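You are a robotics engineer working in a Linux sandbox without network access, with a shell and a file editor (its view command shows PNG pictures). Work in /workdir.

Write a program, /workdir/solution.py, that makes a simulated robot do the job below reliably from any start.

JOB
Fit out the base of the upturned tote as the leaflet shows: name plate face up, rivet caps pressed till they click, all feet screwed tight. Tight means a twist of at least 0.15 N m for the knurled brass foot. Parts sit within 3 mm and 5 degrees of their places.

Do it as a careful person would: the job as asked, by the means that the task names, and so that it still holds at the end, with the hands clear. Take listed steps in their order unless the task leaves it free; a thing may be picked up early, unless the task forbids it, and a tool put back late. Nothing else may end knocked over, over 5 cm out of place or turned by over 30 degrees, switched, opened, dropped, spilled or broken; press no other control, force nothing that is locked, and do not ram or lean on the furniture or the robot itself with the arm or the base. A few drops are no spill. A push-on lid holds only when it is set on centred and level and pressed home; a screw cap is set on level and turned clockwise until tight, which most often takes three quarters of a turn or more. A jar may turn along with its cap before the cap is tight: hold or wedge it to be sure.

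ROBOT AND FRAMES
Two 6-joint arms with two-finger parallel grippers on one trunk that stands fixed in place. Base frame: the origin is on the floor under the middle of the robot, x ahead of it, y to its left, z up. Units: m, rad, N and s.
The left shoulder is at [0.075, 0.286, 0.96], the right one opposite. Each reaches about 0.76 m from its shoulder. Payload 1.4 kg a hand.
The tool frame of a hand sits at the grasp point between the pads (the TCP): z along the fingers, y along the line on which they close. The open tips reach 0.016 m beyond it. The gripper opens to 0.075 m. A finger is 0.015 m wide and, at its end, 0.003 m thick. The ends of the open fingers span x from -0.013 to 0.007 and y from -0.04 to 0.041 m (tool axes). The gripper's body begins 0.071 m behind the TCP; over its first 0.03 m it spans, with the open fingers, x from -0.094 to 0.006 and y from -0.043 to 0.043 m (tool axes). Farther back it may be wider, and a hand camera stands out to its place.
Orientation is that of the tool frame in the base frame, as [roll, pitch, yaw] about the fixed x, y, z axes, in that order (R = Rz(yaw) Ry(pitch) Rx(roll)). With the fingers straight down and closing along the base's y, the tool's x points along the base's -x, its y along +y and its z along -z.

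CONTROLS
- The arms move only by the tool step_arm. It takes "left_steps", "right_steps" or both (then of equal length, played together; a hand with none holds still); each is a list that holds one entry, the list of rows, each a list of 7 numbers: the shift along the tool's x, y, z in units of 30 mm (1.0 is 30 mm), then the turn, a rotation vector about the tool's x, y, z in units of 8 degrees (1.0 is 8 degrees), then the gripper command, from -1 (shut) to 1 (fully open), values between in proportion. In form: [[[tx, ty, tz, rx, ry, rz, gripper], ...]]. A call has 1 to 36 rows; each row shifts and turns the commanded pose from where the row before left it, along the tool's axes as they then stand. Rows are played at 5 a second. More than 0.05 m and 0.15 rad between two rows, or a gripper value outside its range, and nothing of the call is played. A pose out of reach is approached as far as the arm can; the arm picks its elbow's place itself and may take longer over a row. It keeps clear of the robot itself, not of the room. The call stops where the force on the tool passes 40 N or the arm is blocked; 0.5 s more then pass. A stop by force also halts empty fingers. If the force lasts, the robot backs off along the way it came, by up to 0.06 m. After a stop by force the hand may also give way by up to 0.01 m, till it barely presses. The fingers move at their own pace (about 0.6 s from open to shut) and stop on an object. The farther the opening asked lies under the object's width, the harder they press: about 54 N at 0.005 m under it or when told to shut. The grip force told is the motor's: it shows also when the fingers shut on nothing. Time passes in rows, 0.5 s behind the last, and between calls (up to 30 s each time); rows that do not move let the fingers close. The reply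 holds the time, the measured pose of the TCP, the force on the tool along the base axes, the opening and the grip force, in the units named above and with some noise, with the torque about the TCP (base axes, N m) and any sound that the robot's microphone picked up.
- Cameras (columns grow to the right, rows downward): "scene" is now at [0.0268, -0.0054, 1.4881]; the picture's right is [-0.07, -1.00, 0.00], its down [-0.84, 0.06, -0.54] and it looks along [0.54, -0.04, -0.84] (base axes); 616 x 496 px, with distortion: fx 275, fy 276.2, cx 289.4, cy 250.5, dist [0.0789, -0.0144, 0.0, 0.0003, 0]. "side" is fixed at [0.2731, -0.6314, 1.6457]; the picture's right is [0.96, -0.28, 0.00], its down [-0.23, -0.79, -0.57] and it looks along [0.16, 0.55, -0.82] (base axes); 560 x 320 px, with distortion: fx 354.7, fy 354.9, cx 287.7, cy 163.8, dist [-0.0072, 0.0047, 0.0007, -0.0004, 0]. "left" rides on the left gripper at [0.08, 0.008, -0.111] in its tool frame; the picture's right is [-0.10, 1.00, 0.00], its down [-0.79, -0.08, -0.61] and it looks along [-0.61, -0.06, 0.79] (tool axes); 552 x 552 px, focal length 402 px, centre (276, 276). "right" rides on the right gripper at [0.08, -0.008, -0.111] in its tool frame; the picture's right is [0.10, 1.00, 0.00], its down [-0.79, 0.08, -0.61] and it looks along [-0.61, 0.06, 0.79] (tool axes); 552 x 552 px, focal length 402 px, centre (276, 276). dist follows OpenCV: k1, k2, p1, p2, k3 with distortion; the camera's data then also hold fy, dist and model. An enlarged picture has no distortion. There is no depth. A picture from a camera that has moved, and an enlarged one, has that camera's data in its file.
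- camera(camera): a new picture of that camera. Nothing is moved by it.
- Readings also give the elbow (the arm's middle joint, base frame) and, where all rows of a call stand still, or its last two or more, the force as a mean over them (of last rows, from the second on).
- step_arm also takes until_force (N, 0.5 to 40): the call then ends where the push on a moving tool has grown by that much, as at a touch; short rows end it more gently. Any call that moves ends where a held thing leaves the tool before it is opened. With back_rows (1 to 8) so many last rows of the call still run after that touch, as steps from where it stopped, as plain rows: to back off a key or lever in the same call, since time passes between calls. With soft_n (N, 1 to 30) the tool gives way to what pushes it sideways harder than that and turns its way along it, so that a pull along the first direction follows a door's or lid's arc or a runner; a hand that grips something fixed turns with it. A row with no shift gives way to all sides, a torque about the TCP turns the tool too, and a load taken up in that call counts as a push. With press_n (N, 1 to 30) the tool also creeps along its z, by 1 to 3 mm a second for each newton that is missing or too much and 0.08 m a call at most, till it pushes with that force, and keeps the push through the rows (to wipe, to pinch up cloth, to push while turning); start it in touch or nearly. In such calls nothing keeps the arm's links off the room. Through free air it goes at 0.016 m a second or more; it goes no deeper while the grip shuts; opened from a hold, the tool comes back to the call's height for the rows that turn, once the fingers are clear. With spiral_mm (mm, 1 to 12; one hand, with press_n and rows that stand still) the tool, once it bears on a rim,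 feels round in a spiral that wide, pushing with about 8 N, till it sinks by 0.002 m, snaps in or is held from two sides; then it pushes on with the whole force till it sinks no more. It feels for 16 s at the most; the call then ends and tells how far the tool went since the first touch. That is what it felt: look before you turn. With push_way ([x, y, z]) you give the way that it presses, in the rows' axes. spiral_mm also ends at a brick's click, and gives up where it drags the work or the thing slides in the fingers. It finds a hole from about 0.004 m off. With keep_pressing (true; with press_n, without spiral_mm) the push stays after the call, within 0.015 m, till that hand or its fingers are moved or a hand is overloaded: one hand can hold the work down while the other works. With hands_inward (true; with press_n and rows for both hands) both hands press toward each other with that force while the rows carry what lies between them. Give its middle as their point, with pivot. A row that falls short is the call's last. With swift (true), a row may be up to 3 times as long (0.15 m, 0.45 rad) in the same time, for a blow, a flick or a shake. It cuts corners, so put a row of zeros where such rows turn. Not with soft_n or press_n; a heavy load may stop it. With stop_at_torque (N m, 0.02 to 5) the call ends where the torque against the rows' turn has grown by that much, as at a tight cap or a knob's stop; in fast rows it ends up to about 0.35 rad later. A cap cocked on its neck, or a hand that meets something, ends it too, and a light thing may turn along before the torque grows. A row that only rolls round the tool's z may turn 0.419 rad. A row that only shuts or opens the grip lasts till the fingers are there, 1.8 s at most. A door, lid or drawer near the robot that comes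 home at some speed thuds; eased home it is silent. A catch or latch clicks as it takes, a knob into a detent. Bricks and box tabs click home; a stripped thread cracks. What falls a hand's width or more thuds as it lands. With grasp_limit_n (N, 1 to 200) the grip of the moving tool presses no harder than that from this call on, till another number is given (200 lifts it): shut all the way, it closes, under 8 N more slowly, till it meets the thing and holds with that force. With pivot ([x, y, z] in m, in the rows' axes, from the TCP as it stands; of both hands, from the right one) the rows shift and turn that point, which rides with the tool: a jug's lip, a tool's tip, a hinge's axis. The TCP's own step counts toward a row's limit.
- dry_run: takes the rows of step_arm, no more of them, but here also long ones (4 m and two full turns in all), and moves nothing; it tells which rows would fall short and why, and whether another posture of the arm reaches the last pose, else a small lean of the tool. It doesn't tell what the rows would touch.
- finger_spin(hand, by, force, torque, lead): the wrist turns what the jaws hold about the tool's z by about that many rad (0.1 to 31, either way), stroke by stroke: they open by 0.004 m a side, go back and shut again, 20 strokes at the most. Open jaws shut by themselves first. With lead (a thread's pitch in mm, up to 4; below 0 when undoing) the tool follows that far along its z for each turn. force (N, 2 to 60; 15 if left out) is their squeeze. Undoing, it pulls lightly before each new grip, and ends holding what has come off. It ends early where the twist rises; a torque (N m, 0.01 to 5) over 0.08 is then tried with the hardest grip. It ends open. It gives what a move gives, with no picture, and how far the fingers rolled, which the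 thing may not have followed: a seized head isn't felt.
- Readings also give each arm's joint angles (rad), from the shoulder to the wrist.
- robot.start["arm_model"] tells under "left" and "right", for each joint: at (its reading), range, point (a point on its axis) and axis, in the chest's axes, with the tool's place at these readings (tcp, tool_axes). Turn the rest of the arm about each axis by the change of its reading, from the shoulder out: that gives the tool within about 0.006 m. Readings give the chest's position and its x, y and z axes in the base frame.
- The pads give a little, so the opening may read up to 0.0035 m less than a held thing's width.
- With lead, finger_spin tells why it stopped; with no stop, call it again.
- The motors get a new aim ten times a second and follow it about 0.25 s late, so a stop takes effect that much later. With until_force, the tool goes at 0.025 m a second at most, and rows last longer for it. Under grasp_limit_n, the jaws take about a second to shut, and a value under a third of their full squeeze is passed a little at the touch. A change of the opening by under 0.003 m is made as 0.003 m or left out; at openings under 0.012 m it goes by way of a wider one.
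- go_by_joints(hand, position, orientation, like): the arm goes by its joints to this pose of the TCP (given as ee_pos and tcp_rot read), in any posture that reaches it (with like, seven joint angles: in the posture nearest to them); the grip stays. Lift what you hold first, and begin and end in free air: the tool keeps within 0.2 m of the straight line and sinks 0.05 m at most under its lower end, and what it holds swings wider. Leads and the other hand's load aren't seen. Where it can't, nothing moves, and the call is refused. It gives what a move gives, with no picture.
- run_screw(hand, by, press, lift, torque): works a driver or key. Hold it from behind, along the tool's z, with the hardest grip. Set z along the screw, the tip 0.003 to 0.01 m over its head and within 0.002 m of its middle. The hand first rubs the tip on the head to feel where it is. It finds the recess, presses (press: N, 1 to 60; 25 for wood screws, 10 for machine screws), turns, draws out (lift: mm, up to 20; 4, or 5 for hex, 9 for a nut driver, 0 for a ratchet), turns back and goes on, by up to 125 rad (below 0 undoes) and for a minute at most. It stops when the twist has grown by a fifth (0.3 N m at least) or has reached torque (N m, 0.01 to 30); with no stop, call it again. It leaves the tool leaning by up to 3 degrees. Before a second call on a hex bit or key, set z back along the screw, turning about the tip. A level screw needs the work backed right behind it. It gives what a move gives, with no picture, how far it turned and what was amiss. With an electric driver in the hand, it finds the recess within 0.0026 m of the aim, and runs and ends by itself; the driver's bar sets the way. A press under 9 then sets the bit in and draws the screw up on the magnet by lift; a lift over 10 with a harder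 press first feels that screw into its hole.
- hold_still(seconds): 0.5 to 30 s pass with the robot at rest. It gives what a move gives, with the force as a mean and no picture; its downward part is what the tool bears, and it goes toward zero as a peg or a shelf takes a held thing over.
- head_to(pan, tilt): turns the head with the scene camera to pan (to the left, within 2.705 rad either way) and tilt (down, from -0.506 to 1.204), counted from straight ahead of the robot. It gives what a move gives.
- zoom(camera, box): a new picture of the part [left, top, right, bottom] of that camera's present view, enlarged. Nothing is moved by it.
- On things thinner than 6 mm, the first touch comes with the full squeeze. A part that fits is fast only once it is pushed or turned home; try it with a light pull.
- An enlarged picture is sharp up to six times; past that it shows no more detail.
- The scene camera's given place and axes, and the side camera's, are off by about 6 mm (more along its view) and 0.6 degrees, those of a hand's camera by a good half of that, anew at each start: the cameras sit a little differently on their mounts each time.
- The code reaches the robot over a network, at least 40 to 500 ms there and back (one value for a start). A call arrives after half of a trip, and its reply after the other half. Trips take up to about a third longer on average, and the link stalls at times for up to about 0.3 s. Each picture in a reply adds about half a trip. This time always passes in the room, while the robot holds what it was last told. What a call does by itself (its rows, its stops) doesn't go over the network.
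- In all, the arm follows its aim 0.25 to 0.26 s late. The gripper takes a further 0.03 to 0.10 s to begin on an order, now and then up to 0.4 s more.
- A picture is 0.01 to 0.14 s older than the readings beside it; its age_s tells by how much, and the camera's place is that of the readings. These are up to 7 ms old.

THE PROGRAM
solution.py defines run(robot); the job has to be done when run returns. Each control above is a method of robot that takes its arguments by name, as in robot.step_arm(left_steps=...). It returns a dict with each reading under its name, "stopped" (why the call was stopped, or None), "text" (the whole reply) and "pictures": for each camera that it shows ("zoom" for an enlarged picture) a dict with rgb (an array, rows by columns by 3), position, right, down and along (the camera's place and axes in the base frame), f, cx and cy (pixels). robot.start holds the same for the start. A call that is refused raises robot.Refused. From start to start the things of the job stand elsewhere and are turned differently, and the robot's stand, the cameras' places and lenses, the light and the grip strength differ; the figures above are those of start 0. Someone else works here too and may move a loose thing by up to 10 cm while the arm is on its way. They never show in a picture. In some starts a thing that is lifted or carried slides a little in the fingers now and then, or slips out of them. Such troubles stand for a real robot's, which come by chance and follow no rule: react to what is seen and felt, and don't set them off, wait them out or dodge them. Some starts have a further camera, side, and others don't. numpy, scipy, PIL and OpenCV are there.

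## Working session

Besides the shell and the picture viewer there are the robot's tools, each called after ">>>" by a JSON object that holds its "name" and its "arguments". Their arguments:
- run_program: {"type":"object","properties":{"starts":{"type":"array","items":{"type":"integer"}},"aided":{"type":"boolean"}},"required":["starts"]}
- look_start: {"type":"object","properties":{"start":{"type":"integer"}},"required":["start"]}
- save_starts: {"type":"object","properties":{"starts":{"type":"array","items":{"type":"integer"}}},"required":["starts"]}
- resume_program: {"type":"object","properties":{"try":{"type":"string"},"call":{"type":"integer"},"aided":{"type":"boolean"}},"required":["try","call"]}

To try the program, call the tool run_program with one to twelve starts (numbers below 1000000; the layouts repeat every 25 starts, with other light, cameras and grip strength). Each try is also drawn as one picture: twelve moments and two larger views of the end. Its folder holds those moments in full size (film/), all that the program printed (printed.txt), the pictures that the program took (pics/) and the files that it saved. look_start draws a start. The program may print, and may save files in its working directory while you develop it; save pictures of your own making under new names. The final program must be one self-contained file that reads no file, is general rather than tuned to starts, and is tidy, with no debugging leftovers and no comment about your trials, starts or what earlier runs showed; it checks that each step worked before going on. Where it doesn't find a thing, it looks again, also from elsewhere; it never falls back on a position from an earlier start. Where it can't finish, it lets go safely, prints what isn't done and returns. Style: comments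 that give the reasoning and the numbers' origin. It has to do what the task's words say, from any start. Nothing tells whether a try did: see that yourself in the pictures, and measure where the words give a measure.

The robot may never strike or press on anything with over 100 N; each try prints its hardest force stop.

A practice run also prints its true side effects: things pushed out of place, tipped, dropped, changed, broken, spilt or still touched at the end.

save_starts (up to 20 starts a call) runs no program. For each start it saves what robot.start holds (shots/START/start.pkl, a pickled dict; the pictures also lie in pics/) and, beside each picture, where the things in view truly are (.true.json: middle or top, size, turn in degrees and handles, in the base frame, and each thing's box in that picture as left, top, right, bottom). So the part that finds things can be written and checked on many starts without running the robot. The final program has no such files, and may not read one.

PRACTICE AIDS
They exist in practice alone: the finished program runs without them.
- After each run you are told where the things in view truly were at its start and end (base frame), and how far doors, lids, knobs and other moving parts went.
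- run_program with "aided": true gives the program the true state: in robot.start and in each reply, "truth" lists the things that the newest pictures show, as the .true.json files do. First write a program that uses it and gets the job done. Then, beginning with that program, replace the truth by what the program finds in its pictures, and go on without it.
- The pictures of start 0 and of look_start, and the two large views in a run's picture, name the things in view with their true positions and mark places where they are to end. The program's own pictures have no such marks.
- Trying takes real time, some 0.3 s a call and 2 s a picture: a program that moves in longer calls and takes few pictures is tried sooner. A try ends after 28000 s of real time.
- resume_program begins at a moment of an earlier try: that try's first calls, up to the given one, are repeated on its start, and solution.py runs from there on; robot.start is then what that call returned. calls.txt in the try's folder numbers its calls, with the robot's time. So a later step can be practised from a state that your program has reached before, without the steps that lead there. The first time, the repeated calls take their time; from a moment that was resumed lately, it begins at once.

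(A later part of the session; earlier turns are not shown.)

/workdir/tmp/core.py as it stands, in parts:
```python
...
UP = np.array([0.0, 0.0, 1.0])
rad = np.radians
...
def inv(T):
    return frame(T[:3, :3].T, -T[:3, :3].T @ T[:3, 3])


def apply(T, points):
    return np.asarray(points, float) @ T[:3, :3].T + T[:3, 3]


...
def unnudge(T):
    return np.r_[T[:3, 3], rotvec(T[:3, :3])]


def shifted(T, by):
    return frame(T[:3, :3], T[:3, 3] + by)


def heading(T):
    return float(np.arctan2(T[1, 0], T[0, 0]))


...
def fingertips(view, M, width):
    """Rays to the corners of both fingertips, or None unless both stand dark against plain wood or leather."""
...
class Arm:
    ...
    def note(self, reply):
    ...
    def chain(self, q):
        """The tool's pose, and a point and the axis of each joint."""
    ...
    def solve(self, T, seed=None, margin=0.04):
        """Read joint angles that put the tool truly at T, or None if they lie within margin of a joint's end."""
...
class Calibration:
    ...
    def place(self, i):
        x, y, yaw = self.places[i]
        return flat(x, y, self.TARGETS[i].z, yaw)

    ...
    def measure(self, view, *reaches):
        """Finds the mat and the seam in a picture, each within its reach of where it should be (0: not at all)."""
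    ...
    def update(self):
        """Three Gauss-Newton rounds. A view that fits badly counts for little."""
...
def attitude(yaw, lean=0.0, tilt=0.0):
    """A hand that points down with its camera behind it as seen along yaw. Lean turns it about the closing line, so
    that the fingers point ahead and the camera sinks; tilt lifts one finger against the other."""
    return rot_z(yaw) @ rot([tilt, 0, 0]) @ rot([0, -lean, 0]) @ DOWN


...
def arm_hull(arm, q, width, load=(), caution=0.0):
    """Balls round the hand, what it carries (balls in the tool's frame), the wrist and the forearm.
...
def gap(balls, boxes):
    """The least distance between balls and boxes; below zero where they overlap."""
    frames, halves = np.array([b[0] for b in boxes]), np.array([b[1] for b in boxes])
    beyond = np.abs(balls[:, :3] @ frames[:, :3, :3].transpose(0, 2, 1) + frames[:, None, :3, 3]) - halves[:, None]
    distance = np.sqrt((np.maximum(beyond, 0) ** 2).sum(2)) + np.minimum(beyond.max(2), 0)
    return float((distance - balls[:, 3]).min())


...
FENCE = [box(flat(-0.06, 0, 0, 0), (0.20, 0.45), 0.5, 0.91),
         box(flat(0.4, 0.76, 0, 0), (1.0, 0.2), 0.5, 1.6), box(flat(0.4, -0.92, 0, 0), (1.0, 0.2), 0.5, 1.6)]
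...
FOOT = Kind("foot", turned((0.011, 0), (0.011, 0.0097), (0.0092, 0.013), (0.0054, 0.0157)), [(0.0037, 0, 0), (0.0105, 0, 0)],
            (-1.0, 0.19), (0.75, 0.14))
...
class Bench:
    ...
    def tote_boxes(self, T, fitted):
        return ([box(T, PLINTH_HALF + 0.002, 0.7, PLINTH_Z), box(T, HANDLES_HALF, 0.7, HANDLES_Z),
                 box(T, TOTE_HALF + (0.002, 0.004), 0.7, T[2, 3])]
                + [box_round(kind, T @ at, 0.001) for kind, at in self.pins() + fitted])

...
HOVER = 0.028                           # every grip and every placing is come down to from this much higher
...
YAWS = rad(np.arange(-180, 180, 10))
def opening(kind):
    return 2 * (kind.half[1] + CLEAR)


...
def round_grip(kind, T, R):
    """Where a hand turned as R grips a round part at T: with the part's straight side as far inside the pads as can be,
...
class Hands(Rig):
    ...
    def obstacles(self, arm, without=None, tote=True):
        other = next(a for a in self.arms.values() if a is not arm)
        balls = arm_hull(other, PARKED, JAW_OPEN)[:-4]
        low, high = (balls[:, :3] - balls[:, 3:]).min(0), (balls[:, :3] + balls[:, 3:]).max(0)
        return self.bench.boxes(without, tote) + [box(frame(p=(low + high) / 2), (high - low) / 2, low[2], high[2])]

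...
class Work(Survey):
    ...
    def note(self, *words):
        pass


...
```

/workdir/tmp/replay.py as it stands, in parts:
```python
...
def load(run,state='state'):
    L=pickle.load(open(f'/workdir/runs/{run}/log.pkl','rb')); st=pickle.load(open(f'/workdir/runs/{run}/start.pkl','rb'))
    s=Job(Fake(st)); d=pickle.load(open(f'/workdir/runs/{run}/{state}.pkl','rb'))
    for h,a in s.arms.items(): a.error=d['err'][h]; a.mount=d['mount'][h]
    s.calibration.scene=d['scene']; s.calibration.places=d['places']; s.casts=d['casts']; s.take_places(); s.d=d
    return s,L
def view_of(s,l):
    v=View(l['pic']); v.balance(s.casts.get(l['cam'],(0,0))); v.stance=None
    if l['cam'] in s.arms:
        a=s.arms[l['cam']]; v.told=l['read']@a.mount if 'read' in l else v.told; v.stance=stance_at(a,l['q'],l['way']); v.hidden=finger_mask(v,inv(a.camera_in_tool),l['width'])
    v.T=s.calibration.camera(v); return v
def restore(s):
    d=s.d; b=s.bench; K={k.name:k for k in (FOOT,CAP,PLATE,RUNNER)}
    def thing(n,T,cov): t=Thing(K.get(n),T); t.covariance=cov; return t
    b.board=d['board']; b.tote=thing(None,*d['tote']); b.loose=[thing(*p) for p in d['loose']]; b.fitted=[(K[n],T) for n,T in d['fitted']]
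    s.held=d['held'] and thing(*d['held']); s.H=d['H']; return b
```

>>> {"name": "run_program", "arguments": {"starts": [3,0], "aided": true}}

```text
start 3: the program ran to its end; ended at 2548 s after 1136 calls; force stops 0; side effects: none; picture: runs/044_start3/film.png
truly, at the start (base frame, m): upturned tote bag middle [0.495, -0.02, 0.818], turned -90.0 degrees; leather runner middle [0.487, 0.255, 0.759], turned -90.0 degrees; leather runner middle [0.553, 0.255, 0.759], turned -90.0 degrees; brass name plate middle [0.55, -0.245, 0.758], turned -90.0 degrees; rivet cap middle [0.356, -0.127, 0.754], turned 13.0 degrees; rivet cap middle [0.533, -0.307, 0.754], turned -165.0 degrees; knurled brass foot middle [0.369, 0.101, 0.757], turned 141.0 degrees; knurled brass foot middle [0.641, 0.024, 0.748], turned 110.0 degrees; knurled brass foot middle [0.457, -0.32, 0.757], turned 70.0 degrees; knurled brass foot middle [0.611, -0.103, 0.757], turned 162.0 degrees; tote job board middle [0.475, 0.0, 0.748], turned -90.0 degrees
truly, at the end (base frame, m): upturned tote bag middle [0.468, -0.046, 0.818], turned -103.0 degrees; leather runner middle [0.504, -0.055, 0.876], turned -103.0 degrees; leather runner middle [0.433, -0.037, 0.876], turned -103.0 degrees; brass name plate middle [0.468, -0.046, 0.875], turned -103.0 degrees; rivet cap middle [0.475, -0.016, 0.883], turned 89.0 degrees; rivet cap middle [0.461, -0.076, 0.883], turned 49.0 degrees; knurled brass foot middle [0.523, 0.028, 0.887], turned 123.0 degrees; knurled brass foot middle [0.641, 0.024, 0.748], turned 110.0 degrees; knurled brass foot middle [0.451, 0.045, 0.887], turned -164.0 degrees; knurled brass foot middle [0.484, -0.137, 0.887], turned 35.0 degrees
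tting a foot: no foot is within reach.
1096 places [20.0, 23.7, 23.1, 24.5, 23.7, 23.1, 24.5, 23.7, 23.1, 24.5, 23.7, 23.2, 24.5, 23.9, 25.0, 24.5]
1096 room [0.0, 0.0] 0
1096 aside foot [648.1, 3.6, 740.0] inf inf False
Fitting a foot: no foot is within reach.
1100 places [20.0, 23.7, 23.1, 24.5, 23.7, 23.1, 24.5, 23.7, 23.1, 24.5, 23.7, 23.2, 24.5, 23.9, 25.0, 24.5]
1100 room [0.0, 0.0] 0
1100 aside foot [648.1, 3.6, 740.0] inf inf False
Fitting a foot: no foot is within reach.
1104 places [20.0, 23.7, 23.1, 24.5, 23.7, 23.1, 24.5, 23.7, 23.1, 24.5, 23.7, 23.2, 24.5, 23.9, 25.0, 24.5]
1104 room [0.0, 0.0] 0
1104 aside foot [648.1, 3.6, 740.0] inf inf False
Fitting a foot: no foot is within reach.
1108 places [20.0, 23.7, 23.1, 24.5, 23.7, 23.1, 24.5, 23.7, 23.1, 24.5, 23.7, 23.2, 24.5, 23.9, 25.0, 24.5]
1108 room [0.0, 0.0] 0
1108 aside foot [648.1, 3.6, 740.0] inf inf False
Fitting a foot: no foot is within reach.
1112 places [20.0, 23.7, 23.1, 24.5, 23.7, 23.1, 24.5, 23.7, 23.1, 24.5, 23.7, 23.2, 24.5, 23.9, 25.0, 24.5]
1112 room [0.0, 0.0] 0
1112 aside foot [648.1, 3.6, 740.0] inf inf False
Fitting a foot: no foot is within reach.
1116 places [20.0, 23.7, 23.1, 24.5, 23.7, 23.1, 24.5, 23.7, 23.1, 24.5, 23.7, 23.2, 24.5, 23.9, 25.0, 24.5]
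1116 room [0.0, 0.0] 0
1116 aside foot [648.1, 3.6, 740.0] inf inf False
Fitting a foot: no foot is within reach.
1120 places [20.0, 23.7, 23.1, 24.5, 23.7, 23.1, 24.5, 23.7, 23.1, 24.5, 23.7, 23.2, 24.5, 23.9, 25.0, 24.5]
1120 room [0.0, 0.0] 0
1120 aside foot [648.1, 3.6, 740.0] inf inf False
Fitting a foot: no foot is within reach.
1124 places [20.0, 23.7, 23.1, 24.5, 23.7, 23.1, 24.5, 23.7, 23.1, 24.5, 23.7, 23.2, 24.5, 23.9, 25.0, 24.5]
1124 room [0.0, 0.0] 0
1124 aside foot [648.1, 3.6, 740.0] inf inf False
Fitting a foot: no foot is within reach.
1128 places [20.0, 23.7, 23.1, 24.5, 23.7, 23.1, 24.5, 23.7, 23.1, 24.5, 23.7, 23.2, 24.5, 23.9, 25.0, 24.5]
1128 room [0.0, 0.0] 0
1128 aside foot [648.1, 3.6, 740.0] inf inf False
Fitting a foot: no foot is within reach.
1132 places [20.0, 23.7, 23.1, 24.5, 23.7, 23.1, 24.5, 23.7, 23.1, 24.5, 23.7, 23.2, 24.5, 23.9, 25.0, 24.5]
1132 room [0.0, 0.0] 0
1132 aside foot [648.1, 3.6, 740.0] inf inf False
Fitting a foot: no foot is within reach.
1136 places [20.0, 23.7, 23.1, 24.5, 23.7, 23.1, 24.5, 23.7, 23.1, 24.5, 23.7, 23.2, 24.5, 23.9, 25.0, 24.5]
1136 room [0.0, 0.0] 0
1136 aside foot [648.1, 3.6, 740.0] inf inf False
Fitting a foot: no foot is within reach.
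GAVE UP

start 0: the program ran to its end; ended at 2676 s after 1452 calls; force stops 0; side effects: none; picture: runs/044_start0/film.png
truly, at the start (base frame, m): upturned tote bag middle [0.546, -0.061, 0.818], turned 11.0 degrees; leather runner middle [0.5, 0.167, 0.759], turned -93.0 degrees; leather runner middle [0.566, 0.164, 0.759], turned -93.0 degrees; brass name plate middle [0.539, -0.335, 0.758], turned -93.0 degrees; rivet cap middle [0.503, -0.25, 0.754], turned -39.0 degrees; rivet cap middle [0.497, -0.442, 0.754], turned 101.0 degrees; knurled brass foot middle [0.303, 0.128, 0.748], turned -172.0 degrees; knurled brass foot middle [0.333, -0.077, 0.757], turned 146.0 degrees; knurled brass foot middle [0.313, -0.142, 0.752], turned -161.0 degrees; knurled brass foot middle [0.475, -0.211, 0.757], turned 61.0 degrees; tote job board middle [0.476, -0.087, 0.748], turned -93.0 degrees
truly, at the end (base frame, m): upturned tote bag middle [0.517, -0.085, 0.818], turned -4.0 degrees; leather runner middle [0.514, -0.122, 0.876], turned -4.0 degrees; leather runner middle [0.52, -0.048, 0.876], turned -3.0 degrees; brass name plate middle [0.517, -0.084, 0.875], turned 176.0 degrees; rivet cap middle [0.548, -0.087, 0.883], turned 21.0 degrees; rivet cap middle [0.486, -0.083, 0.883], turned -5.0 degrees; knurled brass foot middle [0.429, -0.116, 0.887], turned 28.0 degrees; knurled brass foot middle [0.599, -0.127, 0.887], turned 148.0 degrees; knurled brass foot middle [0.434, -0.042, 0.887], turned -60.0 degrees; knurled brass foot middle [0.604, -0.053, 0.887], turned 25.0 degrees
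t right 0.66 [353.5, -407.4, 763.1] 115
1270 inspect foot right 1.58 [354.3, -409.0, 763.1] 116
1270 places [4.1, 21.5, 21.5, 11.9, 12.4, 9.5, 7.8, 8.9, 9.5, 7.6, 10.7, 16.0, 13.3, 17.2]
1270 room [0.0, 0.0] 0
1270 choose foot [354.3, -409.0, 763.1] right 3.8 -76
1274 spot foot 1.2 [2.4, 0.3, 0.0] 114
1284 going on 2.97 False -74
1292 spot foot 1.14 [-1.0, -7.4, -5.8] 0
1292 choose foot [405.4, -382.0, 749.0] right 0.0 0
1296 spot foot 1.21 [1.4, 0.6, 0.0] 0
1305 going on 0.0 True 0
1320 aim [[0.3, -0.5]] over [[2.0, -0.6, 18.8]]
1324 dab [[3.3, -0.4, 15.2]] [[2.8, -0.5, 15.2]] 0.0 [-87.6, -37.2, 20.5] 39.0 1
1332 aim [[0.6, -1.0]] over [[0.4, -0.6, 20.0]]
1336 dab [[0.2, -1.4, 13.3]] [[0.2, -0.7, 11.5]] 1.0 [-85.6, -37.1, 16.5] 39.0 0
1342 seated foot True [85.7, 37.0, 11.1] 0.8
1342 stroke right 1.0 0.0 138.0 -12.0
1346 seated foot True [86.1, 37.5, 8.3] 0.7
1352 turn 0.0 149 None [140.0, -60.0, 0.0] [-8.4, -1.5, 1.3] 0.0203 32.2
1356 seated foot True [85.9, 37.5, 8.3] 0.5
1362 turn 0.41 149 None [-40.0, 60.0, 70.0] [2.7, 2.2, 3.7] 0.02 35.4
1366 seated foot True [85.8, 37.3, 7.6] 1.0
1371 turn 0.83 149 None [120.0, -40.0, 90.0] [2.4, 1.5, 2.8] 0.0202 34.4
1375 seated foot True [86.0, 37.4, 7.2] 0.3
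1380 turn 1.25 150 None [70.0, 0.0, 70.0] [-7.6, -4.4, 0.8] 0.0202 31.2
1384 seated foot True [85.8, 37.3, 7.2] 0.8
1392 turn 1.66 149 None [70.0, 90.0, 70.0] [6.6, 2.9, 2.7] 0.0203 34.5
1396 seated foot True [85.8, 37.4, 6.8] 0.2
1400 turn 2.08 150 None [120.0, -90.0, 120.0] [-1.9, -0.6, 0.1] 0.0206 35.3
1404 seated foot True [85.7, 37.3, 6.5] 0.3
1412 turn 2.49 149 None [-80.0, 130.0, 100.0] [6.8, 3.1, 4.0] 0.0208 34.0
1416 seated foot True [85.8, 37.2, 6.1] 0.4
1420 turn 2.91 150 None [70.0, 60.0, 40.0] [4.5, 1.5, 2.4] 0.021 36.2
1424 seated foot True [85.7, 37.4, 5.9] 0.9
1428 turn 3.32 150 None [200.0, -120.0, 70.0] [2.4, 1.4, 1.6] 0.0206 36.0
1432 seated foot True [85.6, 37.3, 5.7] 0.8
1436 turn 3.74 106 stopped in row 23 (right hand): the torque grew by the amount asked; the commanded pose is now the measured one [-130.0, 70.0, -40.0] [0.2, 0.0, 0.6] 0.0202 34.6
1439 seated foot True [86.1, 37.2, 4.4] 0.4
1447 turn 4.03 3 stopped in row 3 (right hand): the torque grew by the amount asked; the commanded pose is now the measured one [30.0, -70.0, -110.0] [2.6, 1.4, 2.5] 0.0202 34.6
1450 seated foot True [85.9, 37.2, 4.4] 0.2
1451 DONE ('foot', [-85.6, -37.1, 12.5], 32.0, 0, 'bag', [0.517, -0.085, 0.818], -4.0, 0) t 2668.5 cpu 350
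kept foot3 at call 1451
```

```bash
cd /workdir; grep -v -E "^[0-9]+ (turn|seated|aim|dab|swing|spot)" runs/044_start3/printed.txt | cut -c1-200 | head -90
```

```text
left misfit 73.1
right misfit 73.8
58 off [ 0.0069 -0.0144  0.    ] -0.029957238331373984
kept state at call 58
66 inspect plate right 1.0 [546.9, -264.7, 757.0] 0
71 inspect runner left 1.17 [567.4, 241.2, 757.0] 0
74 inspect runner left 1.11 [502.8, 241.8, 757.0] 0
77 inspect cap left 0.8 [362.1, -144.1, 749.0] 0
82 inspect cap right 0.95 [357.7, -136.5, 749.0] 0
86 inspect foot left 1.14 [378.7, 84.9, 749.0] 0
91 inspect cap right 1.46 [528.3, -324.8, 749.0] 0
94 inspect foot right 1.22 [454.2, -336.3, 749.0] 0
96 search right 57.2 134.1
100 inspect foot right 1.16 [614.0, -121.8, 749.0] 0
104 search left 28.8 82.6
108 inspect foot left 1.18 [648.1, 3.6, 740.0] 0
kept found at call 108
108 places [40.0, 25.9, 25.5, 44.7, 26.3, 25.4, 44.4, 43.2, 43.8]
108 room [-26.2, -26.2] -15
108 aside cap [357.7, -136.5, 749.0] 0.0 1.06 True
131 aside foot [378.7, 84.9, 749.0] 0.0 0.0 False
131 aside foot [614.0, -121.8, 749.0] inf 0.36 False
131 aside foot [648.1, 3.6, 740.0] inf inf False
131 walk [[-61.0, -20.5, 0.0], [8.6, -31.8, 0.0]]
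166 walk [[-2.2, -4.8, 0.0], [23.6, -11.2, 0.0]]
194 walk [[-1.7, 0.2, 0.0], [5.9, -2.0, 0.0]]
194 aside foot [378.7, 84.9, 749.0] 0.0 0.0 False
194 aside cap [528.3, -324.8, 749.0] 0.0 0.0 False
194 aside foot [454.2, -336.3, 749.0] 0.0 0.0 False
194 aside foot [614.0, -121.8, 749.0] 0.36 0.36 False
194 aside foot [648.1, 3.6, 740.0] inf inf False
194 aside cap [414.8, -253.6, 749.0] 0.0 0.0 False
194 choose plate [546.9, -264.7, 757.0] right 0.59 30
Fitting a plate: the hand is held up.
221 choose plate [548.9, -266.3, 755.7] right 1.17 25
236 going on 0.35 True 25
253 DONE ('plate', [-1.0, -0.2, 0.5], 0.0, 0, 'bag', [0.468, -0.046, 0.818], -103.0, 0) t 640.8 cpu 164
kept plate0 at call 253
253 choose cap [414.8, -253.6, 749.0] right 0.17 -15
267 going on 0.11 True -14
325 press 12 13.5 [4.3, -1.2, 2.5] False None
326 HEARD : snap
326 press 19 19.3 [7.0, -0.8, 3.7] True None
330 DONE ('cap', [-30.8, 0.1, 8.5], 192.0, 0, 'bag', [0.468, -0.046, 0.818], -103.0, 0) t 754.4 cpu 172
kept cap0 at call 330
330 choose cap [528.3, -324.8, 749.0] right 0.0 0
342 going on 0.0 True 0
418 HEARD : snap
418 press 12 12.6 [-1.7, -0.4, 3.5] True None
422 DONE ('cap', [30.8, -0.1, 8.5], 152.0, 0, 'bag', [0.468, -0.046, 0.818], -103.0, 0) t 873.2 cpu 176
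kept cap1 at call 422
422 choose runner [502.8, 241.8, 757.0] left 2.75 0
436 going on 2.68 False -1
443 choose runner [396.1, 200.5, 749.0] right 0.43 30
460 going on 0.23 True 30
485 DONE ('runner', [0.7, 37.1, 1.5], 0.0, 0, 'bag', [0.468, -0.046, 0.818], -103.0, 0) t 1030.0 cpu 234
kept runner0 at call 485
485 choose runner [567.4, 241.2, 757.0] left 0.98 30
503 going on 0.57 True 30
526 DONE ('runner', [-0.9, -36.1, 1.5], 0.0, 0, 'bag', [0.468, -0.046, 0.818], -103.0, 0) t 1097.6 cpu 237
kept runner1 at call 526
526 choose foot [378.7, 84.9, 749.0] left 0.38 30
538 going on 0.21 True 30
567 stroke left 1.77 35.0 8.0 -72.0
746 DONE ('foot', [-84.7, 37.9, 12.5], 226.0, 0, 'bag', [0.468, -0.046, 0.818], -103.0, 0) t 1506.3 cpu 259
kept foot0 at call 746
746 choose foot [454.2, -336.3, 749.0] right 0.28 25
758 going on 0.16 True 25
821 stroke left 1.22 30.0 36.0 -104.0
932 DONE ('foot', [-85.1, -36.1, 12.5], -61.0, 0, 'bag', [0.468, -0.046, 0.818], -103.0, 0) t 1881.8 cpu 277
kept foot1 at call 932
932 choose foot [614.0, -121.8, 749.0] right 0.67 35
952 going on 0.29 True 34
980 stroke right 1.05 10.0 109.0 -41.0
1089 DONE ('foot', [85.1, 36.1, 12.5], 138.0, 0, 'bag', [0.468, -0.046, 0.818], -103.0, 0) t 2217.2 cpu 290
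kept foot2 at call 1089
Fitting a foot: no foot is within reach.
1096 places [20.0, 23.7, 23.1, 24.5, 23.7, 23.1, 24.5, 23.7, 23.1, 24.5, 23.7, 23.2, 24.5, 23.9, 25.0, 24.5]
1096 room [0.0, 0.0] 0
1096 aside foot [648.1, 3.6, 740.0] inf inf False
Fitting a foot: no foot is within reach.
1100 places [20.0, 23.7, 23.1, 24.5, 23.7, 23.1, 24.5, 23.7, 23.1, 24.5, 23.7, 23.2, 24.5, 23.9, 25.0, 24.5]
1100 room [0.0, 0.0] 0
1100 aside foot [648.1, 3.6, 740.0] inf inf False
Fitting a foot: no foot is within reach.
1104 places [20.0, 23.7, 23.1, 24.5, 23.7, 23.1, 24.5, 23.7, 23.1, 24.5, 23.7, 23.2, 24.5, 23.9, 25.0, 24.5]
1104 room [0.0, 0.0] 0
1104 aside foot [648.1, 3.6, 740.0] inf inf False
Fitting a foot: no foot is within reach.
1108 places [20.0, 23.7, 23.1, 24.5, 23.7, 23.1, 24.5, 23.7, 23.1, 24.5, 23.7, 23.2, 24.5, 23.9, 25.0, 24.5]
```

```bash
cd /workdir && grep -v -E "^[0-9]+ (turn|seated|aim|dab|swing|spot)" runs/044_start0/printed.txt | cut -c1-200
```

```text
left misfit 6.1
right misfit 6.6
58 off [-0.004   0.0101  0.    ] 0.02331322142257976
kept state at call 58
66 inspect plate right 1.09 [535.2, -327.9, 757.0] 0
71 inspect runner left 1.16 [553.8, 176.7, 757.0] 0
74 inspect runner left 1.12 [489.7, 177.7, 757.0] 0
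77 inspect foot left 1.15 [330.0, -74.1, 749.0] 0
82 inspect foot right 1.17 [311.6, -133.6, 745.4] 29
85 inspect foot right 1.25 [471.4, -202.7, 749.0] 0
88 inspect cap right 1.26 [500.6, -244.0, 749.0] 0
92 inspect foot left 1.62 [294.5, 126.7, 755.7] 180
96 inspect cap right 1.43 [496.4, -436.5, 749.0] 0
kept found at call 96
96 places [18.1, 13.4, 9.3, 9.8, 9.9, 9.0, 11.4, 16.1, 14.6, 17.7]
96 room [-26.2, -26.2] -15
96 aside foot [330.0, -74.1, 749.0] 0.0 0.08 False
96 aside foot [311.6, -133.6, 745.4] 0.03 0.11 False
96 aside foot [471.4, -202.7, 749.0] 0.0 0.16 False
96 aside cap [500.6, -244.0, 749.0] 0.0 0.0 False
96 walk [[-29.1, 9.0, 0.0], [-23.2, -61.3, 0.0]]
143 walk [[-10.4, 13.5, 0.0], [-10.4, 14.2, 0.0]]
171 walk [[-3.8, -0.2, 0.0], [-3.0, 12.1, 0.0]]
200 walk [[3.5, -1.5, 0.0], [3.2, -16.8, 0.0]]
230 aside foot [330.0, -74.1, 749.0] 0.1 0.1 False
230 aside foot [311.6, -133.6, 745.4] 0.14 0.14 False
230 aside foot [471.4, -202.7, 749.0] 0.1 0.1 False
230 aside cap [500.6, -244.0, 749.0] 0.0 0.0 False
230 aside foot [294.5, 126.7, 755.7] 0.0 0.0 False
230 choose plate [535.2, -327.9, 757.0] right 0.47 25
245 going on 0.45 True 25
269 DONE ('plate', [1.0, 0.1, 0.5], 181.0, 0, 'bag', [0.516, -0.084, 0.818], -4.0, 0) t 537.4 cpu 68
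kept plate0 at call 269
269 choose cap [500.6, -244.0, 749.0] right 0.32 25
282 going on 0.21 True 25
319 press 12 10.5 [3.4, 0.4, 2.7] False None
320 HEARD : snap
320 press 19 17.6 [6.6, 0.3, 4.3] True None
324 DONE ('cap', [31.1, 0.2, 8.5], 25.0, 0, 'bag', [0.516, -0.084, 0.818], -4.0, 0) t 603.3 cpu 76
kept cap0 at call 324
324 choose cap [496.4, -436.5, 749.0] right 0.01 0
334 going on 0.42 True 0
361 press 12 13.0 [-2.6, -0.5, 3.8] False None
362 HEARD : snap
362 press 19 18.4 [-3.2, 0.7, 6.0] True None
366 DONE ('cap', [-31.1, -0.2, 8.5], -1.0, 0, 'bag', [0.516, -0.084, 0.818], -4.0, 0) t 658.7 cpu 78
kept cap1 at call 366
366 choose runner [553.8, 176.7, 757.0] left 0.7 30
386 going on 0.55 True 29
411 DONE ('runner', [0.5, 36.1, 1.5], 1.0, 0, 'bag', [0.516, -0.084, 0.818], -4.0, 0) t 725.0 cpu 83
kept runner0 at call 411
411 choose runner [489.7, 177.7, 757.0] left 1.66 40
423 going on 1.12 True 41
463 DONE ('runner', [0.6, -37.0, 1.5], 0.0, 0, 'bag', [0.516, -0.084, 0.818], -4.0, 0) t 796.5 cpu 91
kept runner1 at call 463
463 choose foot [471.4, -202.7, 749.0] right 0.99 40
477 going on 0.52 True 40
496 stroke right 2.34 40.0 56.0 -4.0
755 DONE ('foot', [84.6, 38.0, 12.5], 29.0, 0, 'bag', [0.517, -0.085, 0.818], -4.0, 0) t 1252.0 cpu 123
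kept foot0 at call 755
755 choose foot [330.0, -74.1, 749.0] right 0.61 35
766 going on 0.3 True 35
767 STOPPED stopped in row 6 (right hand): the held thing left the tool; the commanded pose is now the measured one
Fitting a foot: the way was cut short: stopped in row 6 (right hand): the held thing left the tool; the commanded pose is now the measured one.
788 inspect foot right 1.13 [328.6, -65.9, 749.0] 0
788 places [4.5, 21.5, 21.6, 12.2, 12.7, 10.1, 9.2, 9.4, 9.9, 8.0, 11.3, 16.1, 13.4, 17.3]
788 room [0.0, 0.0] 0
788 aside foot [311.6, -133.6, 745.4] 0.14 0.14 False
788 aside foot [294.5, 126.7, 755.7] 0.0 0.0 False
788 aside foot [328.6, -65.9, 749.0] 0.08 0.08 False
788 choose foot [328.6, -65.9, 749.0] right 0.64 35
802 going on 0.38 True 34
837 stroke right 2.41 40.0 69.0 -31.0
1001 DONE ('foot', [84.7, -36.2, 12.5], 151.0, 0, 'bag', [0.517, -0.085, 0.818], -4.0, 0) t 1713.6 cpu 191
kept foot1 at call 1001
1001 choose foot [311.6, -133.6, 745.4] right 0.16 -4
1004 ODD ["right hand out of reach, approached as far as the arm can: row 17 (row 17: the arm would meet the robot's body; short by 0.008 m and 0.0 rad)"]
1005 ODD ["right hand out of reach, approached as far as the arm can: row 1 (row 1: the arm would meet the robot's body; short by 0.005 m and 0.0 rad)"]
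1006 ODD ["right hand out of reach, approached as far as the arm can: row 1 (row 1: the arm would meet the robot's body; short by 0.006 m and 0.0 rad)"]
1007 ODD ["right hand out of reach, approached as far as the arm can: row 1 (row 1: the arm would meet the robot's body; short by 0.004 m and 0.0 rad)"]
Fitting a foot: the hand is held up.
1014 choose foot [311.6, -133.6, 745.4] left 0.37 -9
1021 ODD ["left hand out of reach, approached as far as the arm can: row 1 (row 1: the arm would meet the robot's body; short by 0.01 m and 0.035 rad)"]
1026 ODD ["left hand out of reach, approached as far as the arm can: row 1 (row 1: the arm would meet the robot's body; short by 0.006 m and 0.0 rad)"]
Fitting a foot: the hand is held up.
1034 choose foot [309.1, -139.7, 748.1] right 0.9 10
1039 choose foot [311.7, -130.3, 745.5] right 0.91 -5
1041 ODD ["right hand out of reach, approached as far as the arm can: row 28 (row 28: the arm would meet the robot's body; short by 0.006 m and 0.0 rad)"]
1042 ODD ["right hand out of reach, approached as far as the arm can: row 1 (row 1: the arm would meet the robot's body; short by 0.007 m and 0.017 rad)"]
1043 ODD ["right hand out of reach, approached as far as the arm can: row 1 (row 1: the arm would meet the robot's body; short by 0.006 m and 0.017 rad)"]
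Fitting a foot: the hand is held up.
1050 choose foot [311.7, -130.3, 745.5] left 1.12 -10
1059 ODD ["left hand out of reach, approached as far as the arm can: row 1 (row 1: the arm would meet the robot's body; short by 0.01 m and 0.0 rad)"]
Fitting a foot: the hand is held up.
1067 choose foot [308.9, -140.1, 747.7] right 0.93 10
1073 choose foot [311.3, -129.7, 745.5] right 1.18 -1
1089 going on 0.0 True 0
1110 stroke right 1.05 10.0 116.0 -34.0
1220 DONE ('foot', [-85.8, 37.1, 12.5], -56.0, 0, 'bag', [0.517, -0.085, 0.818], -4.0, 0) t 2224.3 cpu 292
kept foot2 at call 1220
1220 choose foot [294.5, 126.7, 755.7] right 5.33 -135
1232 going on 4.72 False -136
1249 going on 1.23 True -42
1250 HEARD : thud
1250 STOPPED stopped in row 12 (right hand): the held thing left the tool; the commanded pose is now the measured one
Fitting a foot: the way was cut short: stopped in row 12 (right hand): the held thing left the tool; the commanded pose is now the measured one.
1267 inspect foot right 0.66 [353.5, -407.4, 763.1] 115
1270 inspect foot right 1.58 [354.3, -409.0, 763.1] 116
1270 places [4.1, 21.5, 21.5, 11.9, 12.4, 9.5, 7.8, 8.9, 9.5, 7.6, 10.7, 16.0, 13.3, 17.2]
1270 room [0.0, 0.0] 0
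1270 choose foot [354.3, -409.0, 763.1] right 3.8 -76
1284 going on 2.97 False -74
1292 choose foot [405.4, -382.0, 749.0] right 0.0 0
1305 going on 0.0 True 0
1342 stroke right 1.0 0.0 138.0 -12.0
1451 DONE ('foot', [-85.6, -37.1, 12.5], 32.0, 0, 'bag', [0.517, -0.085, 0.818], -4.0, 0) t 2668.5 cpu 350
kept foot3 at call 1451
```

```bash
cd /workdir && cat > tmp/far1.py <<'E'
import sys; sys.path.insert(0,'tmp')
from replay import *
s,L=load('044_start3',sys.argv[1]); b=restore(s)
for h,a in s.arms.items(): print(h,np.degrees(a.error[:10]).round(2),a.error[10:].round(4))
part=max(b.loose,key=lambda p:p.T[0,3]); print(part.T[:3,3],b.tote.T[:3,3],np.degrees(heading(b.tote.T)))
for arm in s.arms.values():
    boxes=s.obstacles(arm,part); res=[]
    for yaw,lean,tilt in itertools.product(YAWS,rad(np.arange(-45,61,5)),rad([0,-5,5,-10,10,-15,15,-20,20,-30,30])):
        P=round_grip(FOOT,part.T,attitude(yaw,lean,tilt)); q=arm.solve(P,margin=0.06)
        if q is None: continue
        g=gap(arm_hull(arm,q,opening(FOOT),caution=0.06)+(0,0,0.0015,0),boxes); over=arm.solve(shifted(P,HOVER*UP),q)
        res.append((g,np.degrees(yaw),np.degrees(lean),np.degrees(tilt),q[2],over is not None,gap(arm_hull(arm,q,opening(FOOT),caution=0.06),b.tote_boxes(b.tote.T,b.fitted))))
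    res.sort(reverse=True); print(arm.hand,len(res)); print(np.array(res[:25]).round(3))
E
python3 tmp/far1.py foot2
```

```text
left [ 1.22  1.08 -1.26 -2.61 -1.52 -1.89 -0.05  0.02  0.6  -0.15] [ 0.003  0.001 -0.013 -0.01   0.003 -0.009]
right [-1.98  0.14 -1.26  1.11  0.12 -3.08  0.03  0.17  0.01 -0.14] [-0.003 -0.001 -0.007 -0.005  0.001  0.   ]
[0.648 0.004 0.74 ] [ 0.473 -0.063  0.876] -104.81378307098585
left 564
[[  0.    -40.     45.    -15.      0.526   1.      0.004]
 [ -0.001 -30.     45.    -20.      0.766   1.     -0.002]
 [ -0.002 -40.     45.    -10.      0.649   1.     -0.002]
 [ -0.004 -30.     45.    -30.      0.688   1.      0.001]
 [ -0.005 -30.     45.    -15.      0.797   1.     -0.005]
 [ -0.006 -20.     40.    -30.      0.692   1.     -0.006]
 [ -0.01  -70.     50.     10.      0.848   1.     -0.009]
 [ -0.01  -50.     50.    -10.      0.708   1.     -0.003]
 [ -0.01  -40.     50.    -10.      0.923   1.     -0.006]
 [ -0.01  -70.     50.      5.      0.636   1.      0.001]
 [ -0.01  -50.     50.     -5.      0.826   1.     -0.007]
 [ -0.01  -80.     50.     15.      0.802   1.     -0.006]
 [ -0.01  -50.     50.    -15.      0.537   1.      0.002]
 [ -0.01  -40.     50.    -15.      0.862   1.     -0.002]
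 [ -0.011 -40.     50.    -20.      0.793   1.      0.001]
 [ -0.011 -30.     50.    -20.      0.999   1.     -0.011]
 [ -0.011 -90.     45.     20.      0.658   1.     -0.011]
 [ -0.011 -60.     50.      0.      0.728   1.     -0.002]
 [ -0.012  80.    -15.    -30.      0.786   1.     -0.012]
 [ -0.012 -30.     50.    -15.      1.02    1.     -0.012]
 [ -0.012 -80.     45.     15.      0.67    1.     -0.012]
 [ -0.012  90.    -25.    -30.      0.981   1.     -0.011]
 [ -0.012 -40.     50.    -30.      0.614   1.      0.01 ]
 [ -0.012 -30.     50.    -30.      0.949   1.     -0.008]
 [ -0.013 -80.     50.     20.      0.98    1.     -0.013]]
right 511
[[ -0.002  60.     45.     -5.      0.588   1.      0.002]
 [ -0.003  70.     45.    -10.      0.595   1.      0.003]
 [ -0.005  80.     45.    -15.      0.607   1.     -0.004]
 [ -0.008  90.     50.    -20.      0.675   1.     -0.008]
 [ -0.008  60.     45.    -10.      0.778   1.     -0.008]
 [ -0.008  70.     40.    -15.      0.607   1.     -0.009]
 [ -0.009  70.     45.    -15.      0.816   1.     -0.009]
 [ -0.01   70.     50.    -10.      0.801   1.      0.003]
 [ -0.01   60.     50.     -5.      0.836   1.      0.001]
 [ -0.01   70.     50.     -5.      0.573   1.      0.012]
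 [ -0.01   70.     50.    -15.      0.953   1.     -0.009]
 [ -0.01   80.     50.    -15.      0.755   1.     -0.003]
 [ -0.01  -80.     -5.     30.      0.684   1.     -0.01 ]
 [ -0.01   60.     50.    -10.      0.958   1.     -0.01 ]
 [ -0.011  90.     45.    -20.      0.597   1.     -0.011]
 [ -0.011  60.     50.      0.      0.673   1.      0.004]
 [ -0.012 -70.      5.     30.      0.57    1.     -0.012]
 [ -0.012 -90.    -15.     30.      0.884   1.     -0.012]
 [ -0.012 -70.      0.     30.      0.559   1.     -0.012]
 [ -0.013  80.     50.    -20.      0.939   1.     -0.013]
 [ -0.013  80.     35.    -20.      0.517   0.     -0.013]
 [ -0.014  90.     55.    -20.      0.723   1.     -0.004]
 [ -0.014  80.     45.    -20.      0.85    1.     -0.014]
 [ -0.015 100.     55.    -30.      0.762   1.     -0.012]
 [ -0.015 -80.    -10.     30.      0.722   1.     -0.015]]
```

View /workdir/runs/044_start3/film.png

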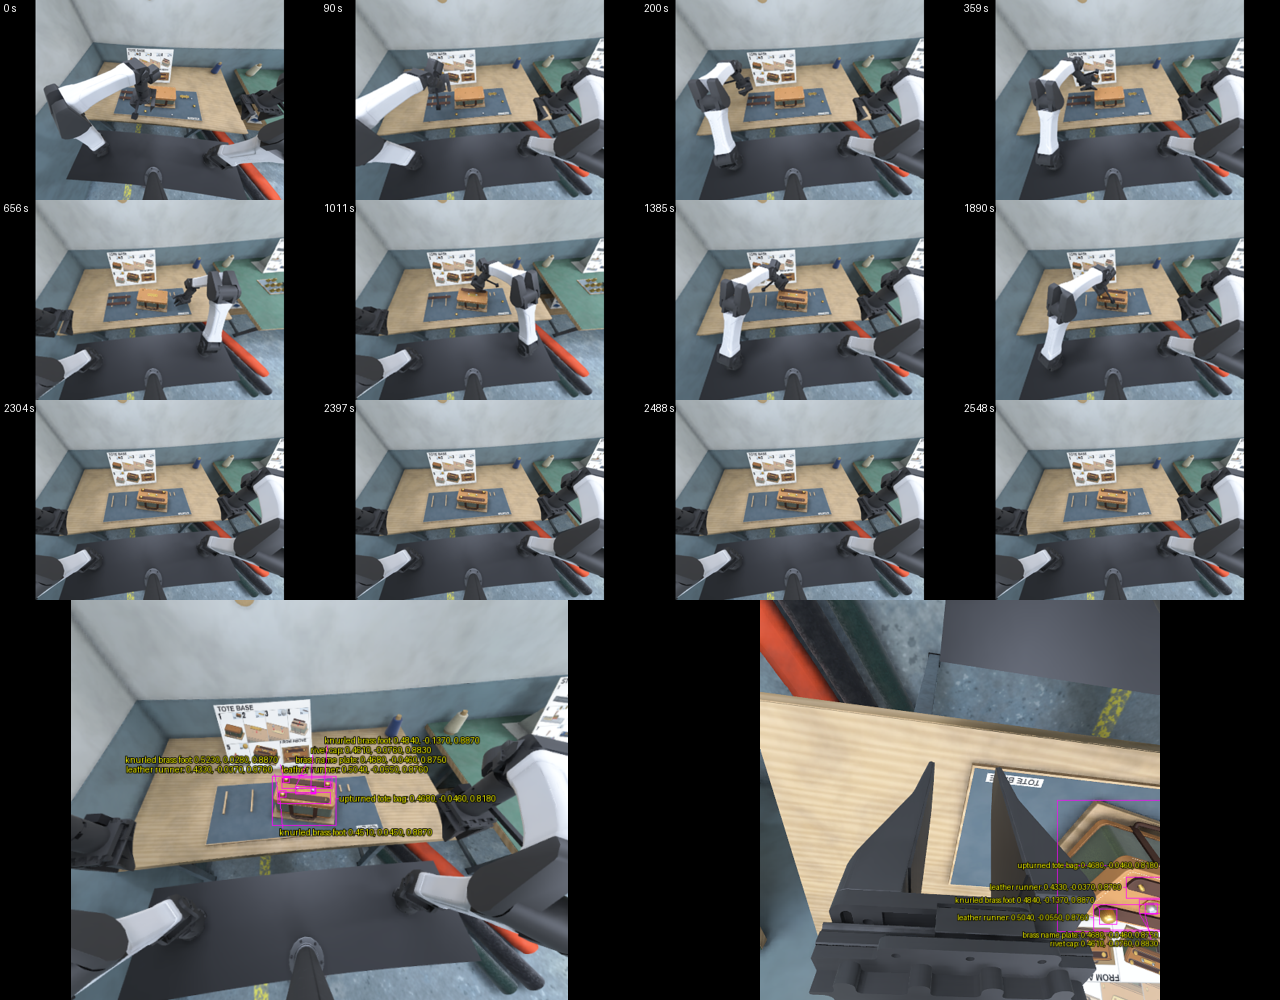

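```bash
cd /workdir && cat > tmp/cal5.py <<'E'
import sys; sys.path.insert(0,'tmp')
from replay import *
run=sys.argv[1]
s,L=load(run,'state'); c=s.calibration
L=[l for l in L if l['n']<=58]
for l in L:
    if l['cam']=='scene' and l['box'] is None: continue
    v=view_of(s,l); v.n=l['n']; v.cam=l['cam']; c.measure(v,0.006*(l['cam']!='scene' or not c.views),0.004*(l['cam']!='scene' or bool(c.views)))
    if l['cam']!='scene':
        a=s.arms[l['cam']]; r=fingertips(v,inv(a.camera_in_tool),l['width'])
        if r is not None: c.tips.append((a,l['width'],r))
c.update(); k=0
for v in c.views:
    for f in v.fits:
        print(v.n,v.cam,f[0],f[3],round(c.misfits[k],1),(unnudge(inv(v.T)@c.place(f[0])@inv(f[1]))*1000).round(1)); k+=1
print(np.round(c.misfits[k:],1),[t[0].hand for t in c.tips])
for h,a in s.arms.items(): print(h,np.degrees(a.error[:10]).round(2),a.error[10:].round(4))
print(c.scene)
E
python3 tmp/cal5.py 044_start3; grep -h misfit runs/0[2-4]*/printed.txt | tr '\n' ' '
```

```text
5 scene 0 4 3.3 [ 0.7 -0.5  0.8 -0.8 -0.4 -0.5]
6 scene 1 4 3.2 [-0.2  0.4 -1.   0.   0.  -0.5]
10 left 0 3 4.2 [ 0.2  1.2 -0.6 -1.2  0.4 -6.6]
13 left 0 3 3.8 [ 0.3 -0.8  0.5 -2.1  3.2 -5.5]
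13 left 1 3 3.2 [ 0.2  0.2 -0.5 -1.   3.1 -5.9]
16 left 0 3 3.5 [ 0.8  1.7 -1.4 -1.9 -0.6 -3.3]
19 left 0 1 1.8 [ 0.2  0.2 -0.3  0.6 -0.  -3.9]
22 left 0 2 3.9 [-2.8 -3.8  2.7 -0.1  0.2  4.2]
22 left 1 3 5.1 [-2.1  2.1  0.4  9.4  1.1  6.1]
25 left 0 3 4.8 [-3.8 -2.2 -1.4 -2.9  9.1  3.2]
25 left 1 2 3.3 [ 0.7 -1.6 -1.5 -0.9  2.4  0.7]
28 left 0 2 1.6 [-0.1 -0.7 -0.5  0.3 -0.1  2. ]
28 left 1 4 5.4 [-0.2  1.8  0.7  6.4  1.9  1.7]
31 left 0 1 1.0 [-0.3 -0.  -0.1 -1.2 -3.5 -1.9]
31 left 1 3 2.7 [ 0.2 -0.2 -0.3 -2.7 -3.1 -3. ]
36 right 0 3 5.3 [-2.1 -0.7  0.3 -7.9  0.6  1.5]
40 right 0 2 2.1 [-0.2 -0.8 -0.1 -2.6 -0.6  0.9]
43 right 0 3 5.2 [ 2.  -0.   1.3  5.9 -2.6 -4.7]
43 right 1 3 2.3 [-0.1  1.7  1.4  7.8  1.1 -2.8]
46 right 0 2 1.8 [ 0.3 -0.8 -0.1 -0.9 -2.  -1.4]
46 right 1 2 1.5 [-0.5 -0.5 -0.2  0.8  2.5  0.4]
49 right 0 2 1.3 [-0.  -0.  -0.  -1.   1.5  1.6]
52 right 0 2 3.8 [ 0.9  0.6 -0.7 -0.6  0.4  1.7]
52 right 1 2 2.0 [-0.3  0.4  0.2  3.8  1.4  2. ]
55 right 0 2 1.5 [ 1.  -0.9 -0.3 -0.8 -0.7 -2.4]
55 right 1 2 4.2 [-0.8  1.4  0.7  2.7  4.2 -0.6]
58 right 0 2 0.7 [ 0.4 -0.4 -0.1 -0.9  1.3 -1.1]
58 right 1 2 2.4 [-0.2 -0.5 -0.3 -1.3  5.3 -0.3]
[ 1.2  0.5 73.7  0.4  0.3  0.3  0.5  0.1  0.3  0.1  0.2  0.2  0.3  0.2] ['left', 'left', 'right', 'right', 'right', 'right', 'right']
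left [ 1.22  1.07 -1.26 -2.62 -1.52 -1.9  -0.05  0.02  0.6  -0.15] [ 0.003  0.001 -0.013 -0.01   0.003 -0.009]
right [-1.98  0.13 -1.26  1.11  0.12 -3.08  0.03  0.17  0.01 -0.14] [-0.003 -0.001 -0.007 -0.005  0.001  0.   ]
[-0.006 -0.006 -0.012 -0.009  0.015  0.019]
left misfit 5.5 right misfit 6.7 left misfit 7.0 right misfit 18.3 left misfit 4.5 right misfit 8.5 left misfit 4.3 right misfit 6.8 left misfit 6.0 right misfit 9.3 left misfit 4.4 right misfit 8.2 left misfit 23.5 right misfit 30.2 left misfit 7.2 right misfit 8.2 left misfit 8.7 right misfit 12.2 left misfit 4.8 right misfit 7.0 left misfit 6.0 right misfit 5.9 left misfit 6.1 right misfit 6.6 left misfit 73.1 right misfit 73.8 
```

```bash
cd /workdir && cat > tmp/body1.py <<'E'
import sys,glob,re; sys.path.insert(0,'tmp')
from replay import *
for run in ('044_start0','044_start3','043_start0','042_start0','042_start9'):
    try: M=pickle.load(open(f'runs/{run}/moves.pkl','rb')); s,L=load(run)
    except Exception as e: print(run,e); continue
    for m in M:
        r=m['reply']
        if m['control']!='step_arm': continue
        h='left' if 'left_steps' in m['args'] else 'right'; a=s.arms[h]; a.note(r); hit="robot's body" in r['text']
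        body=np.c_[apply(a.read, [(-0.044, 0, z) for z in (-0.03, -0.09, -0.15)]), [0.075] * 3]
        g=gap(body,FENCE[:1])
        if hit or g<0.025:
            _,J,_=a.chain(a.q); T=a.read
            cam=apply(T,(0.083,0,-0.113))
            print(run,m['n'],h,'HIT' if hit else '   ',T[:3,3],'yaw',round(np.degrees(np.arctan2(-T[0,1],T[1,1]))),'z',T[:3,2].round(2),'g',round(g,3),'gtrue',round(gap(np.c_[apply(a.tool, [(-0.044, 0, z) for z in (-0.03, -0.09, -0.15)]), [0.075] * 3],FENCE[:1]),3),'cam',cam,'J',J[3],J[4],a.width)
E
python3 tmp/body1.py | cut -c1-220
```

```text
044_start0 1004 right HIT [ 0.305 -0.137  0.792] yaw -3 z [ 0.42 -0.   -0.91] g 0.072 gtrue 0.07 cam [ 0.182 -0.133  0.86 ] J [ 0.254 -0.154  1.031] [ 0.305 -0.117  0.975] 0.0317
044_start0 1005 right HIT [ 0.305 -0.138  0.792] yaw -3 z [ 0.42 -0.   -0.91] g 0.072 gtrue 0.07 cam [ 0.182 -0.133  0.86 ] J [ 0.255 -0.154  1.031] [ 0.305 -0.117  0.975] 0.0317
044_start0 1006 right HIT [ 0.305 -0.138  0.792] yaw -3 z [ 0.42 -0.   -0.91] g 0.072 gtrue 0.07 cam [ 0.182 -0.133  0.86 ] J [ 0.255 -0.154  1.031] [ 0.305 -0.117  0.975] 0.0317
044_start0 1007 right HIT [ 0.305 -0.138  0.792] yaw -3 z [ 0.42 -0.   -0.91] g 0.072 gtrue 0.07 cam [ 0.182 -0.133  0.86 ] J [ 0.255 -0.154  1.031] [ 0.305 -0.117  0.975] 0.0317
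044_start0 1021 left HIT [ 0.302 -0.166  0.786] yaw -1 z [ 0.36 -0.09 -0.93] g 0.078 gtrue 0.082 cam [ 0.184 -0.157  0.861] J [ 0.275 -0.132  1.027] [ 0.301 -0.183  0.966] 0.032
044_start0 1026 left HIT [ 0.302 -0.165  0.784] yaw -1 z [ 0.36 -0.09 -0.93] g 0.077 gtrue 0.082 cam [ 0.184 -0.157  0.859] J [ 0.275 -0.131  1.026] [ 0.301 -0.182  0.965] 0.032
044_start0 1037 right     [ 0.3   -0.148  0.787] yaw 157 z [ 0.3  -0.12 -0.94] g 0.001 gtrue -0.001 cam [ 0.337 -0.166  0.921] J [ 0.206 -0.118  1.003] [ 0.235 -0.081  0.934] 0.0317
044_start0 1038 right     [ 0.303 -0.144  0.788] yaw 157 z [ 0.32 -0.12 -0.94] g 0.003 gtrue 0.001 cam [ 0.339 -0.161  0.922] J [ 0.207 -0.115  1.003] [ 0.236 -0.078  0.934] 0.0317
044_start0 1040 right     [ 0.303 -0.143  0.788] yaw 157 z [ 0.32 -0.11 -0.94] g 0.002 gtrue 0.001 cam [ 0.339 -0.161  0.923] J [ 0.207 -0.114  1.004] [ 0.236 -0.077  0.935] 0.0317
044_start0 1041 right HIT [ 0.308 -0.136  0.793] yaw -3 z [ 0.42 -0.01 -0.91] g 0.074 gtrue 0.072 cam [ 0.185 -0.131  0.86 ] J [ 0.257 -0.151  1.032] [ 0.307 -0.114  0.976] 0.0317
044_start0 1042 right HIT [ 0.308 -0.136  0.793] yaw -3 z [ 0.42 -0.01 -0.91] g 0.074 gtrue 0.072 cam [ 0.185 -0.131  0.86 ] J [ 0.257 -0.151  1.032] [ 0.307 -0.114  0.976] 0.0317
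044_start0 1043 right HIT [ 0.308 -0.136  0.793] yaw -3 z [ 0.42 -0.01 -0.91] g 0.074 gtrue 0.072 cam [ 0.185 -0.131  0.86 ] J [ 0.257 -0.151  1.032] [ 0.307 -0.114  0.976] 0.0317
044_start0 1059 left HIT [ 0.3   -0.163  0.784] yaw -1 z [ 0.35 -0.08 -0.93] g 0.076 gtrue 0.081 cam [ 0.183 -0.155  0.86 ] J [ 0.275 -0.131  1.026] [ 0.3   -0.182  0.963] 0.032
044_start0 1070 right     [ 0.298 -0.145  0.787] yaw 157 z [ 0.31 -0.11 -0.94] g -0.001 gtrue -0.002 cam [ 0.336 -0.163  0.921] J [ 0.204 -0.115  1.004] [ 0.233 -0.078  0.934] 0.0317
044_start0 1071 right     [ 0.302 -0.144  0.787] yaw 158 z [ 0.32 -0.12 -0.94] g 0.001 gtrue -0.001 cam [ 0.338 -0.161  0.922] J [ 0.206 -0.115  1.003] [ 0.235 -0.078  0.934] 0.0317
044_start0 1072 right     [ 0.304 -0.146  0.789] yaw 157 z [ 0.32 -0.12 -0.94] g 0.003 gtrue 0.001 cam [ 0.34  -0.163  0.924] J [ 0.208 -0.115  1.005] [ 0.237 -0.078  0.936] 0.0317
044_start0 1074 right     [ 0.304 -0.146  0.789] yaw 157 z [ 0.32 -0.12 -0.94] g 0.004 gtrue 0.001 cam [ 0.34  -0.164  0.924] J [ 0.208 -0.116  1.005] [ 0.237 -0.079  0.936] 0.0317
043_start0 [Errno 2] No such file or directory: '/workdir/runs/043_start0/state.pkl'
042_start0 [Errno 2] No such file or directory: 'runs/042_start0/moves.pkl'
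042_start9 [Errno 2] No such file or directory: 'runs/042_start9/moves.pkl'
```

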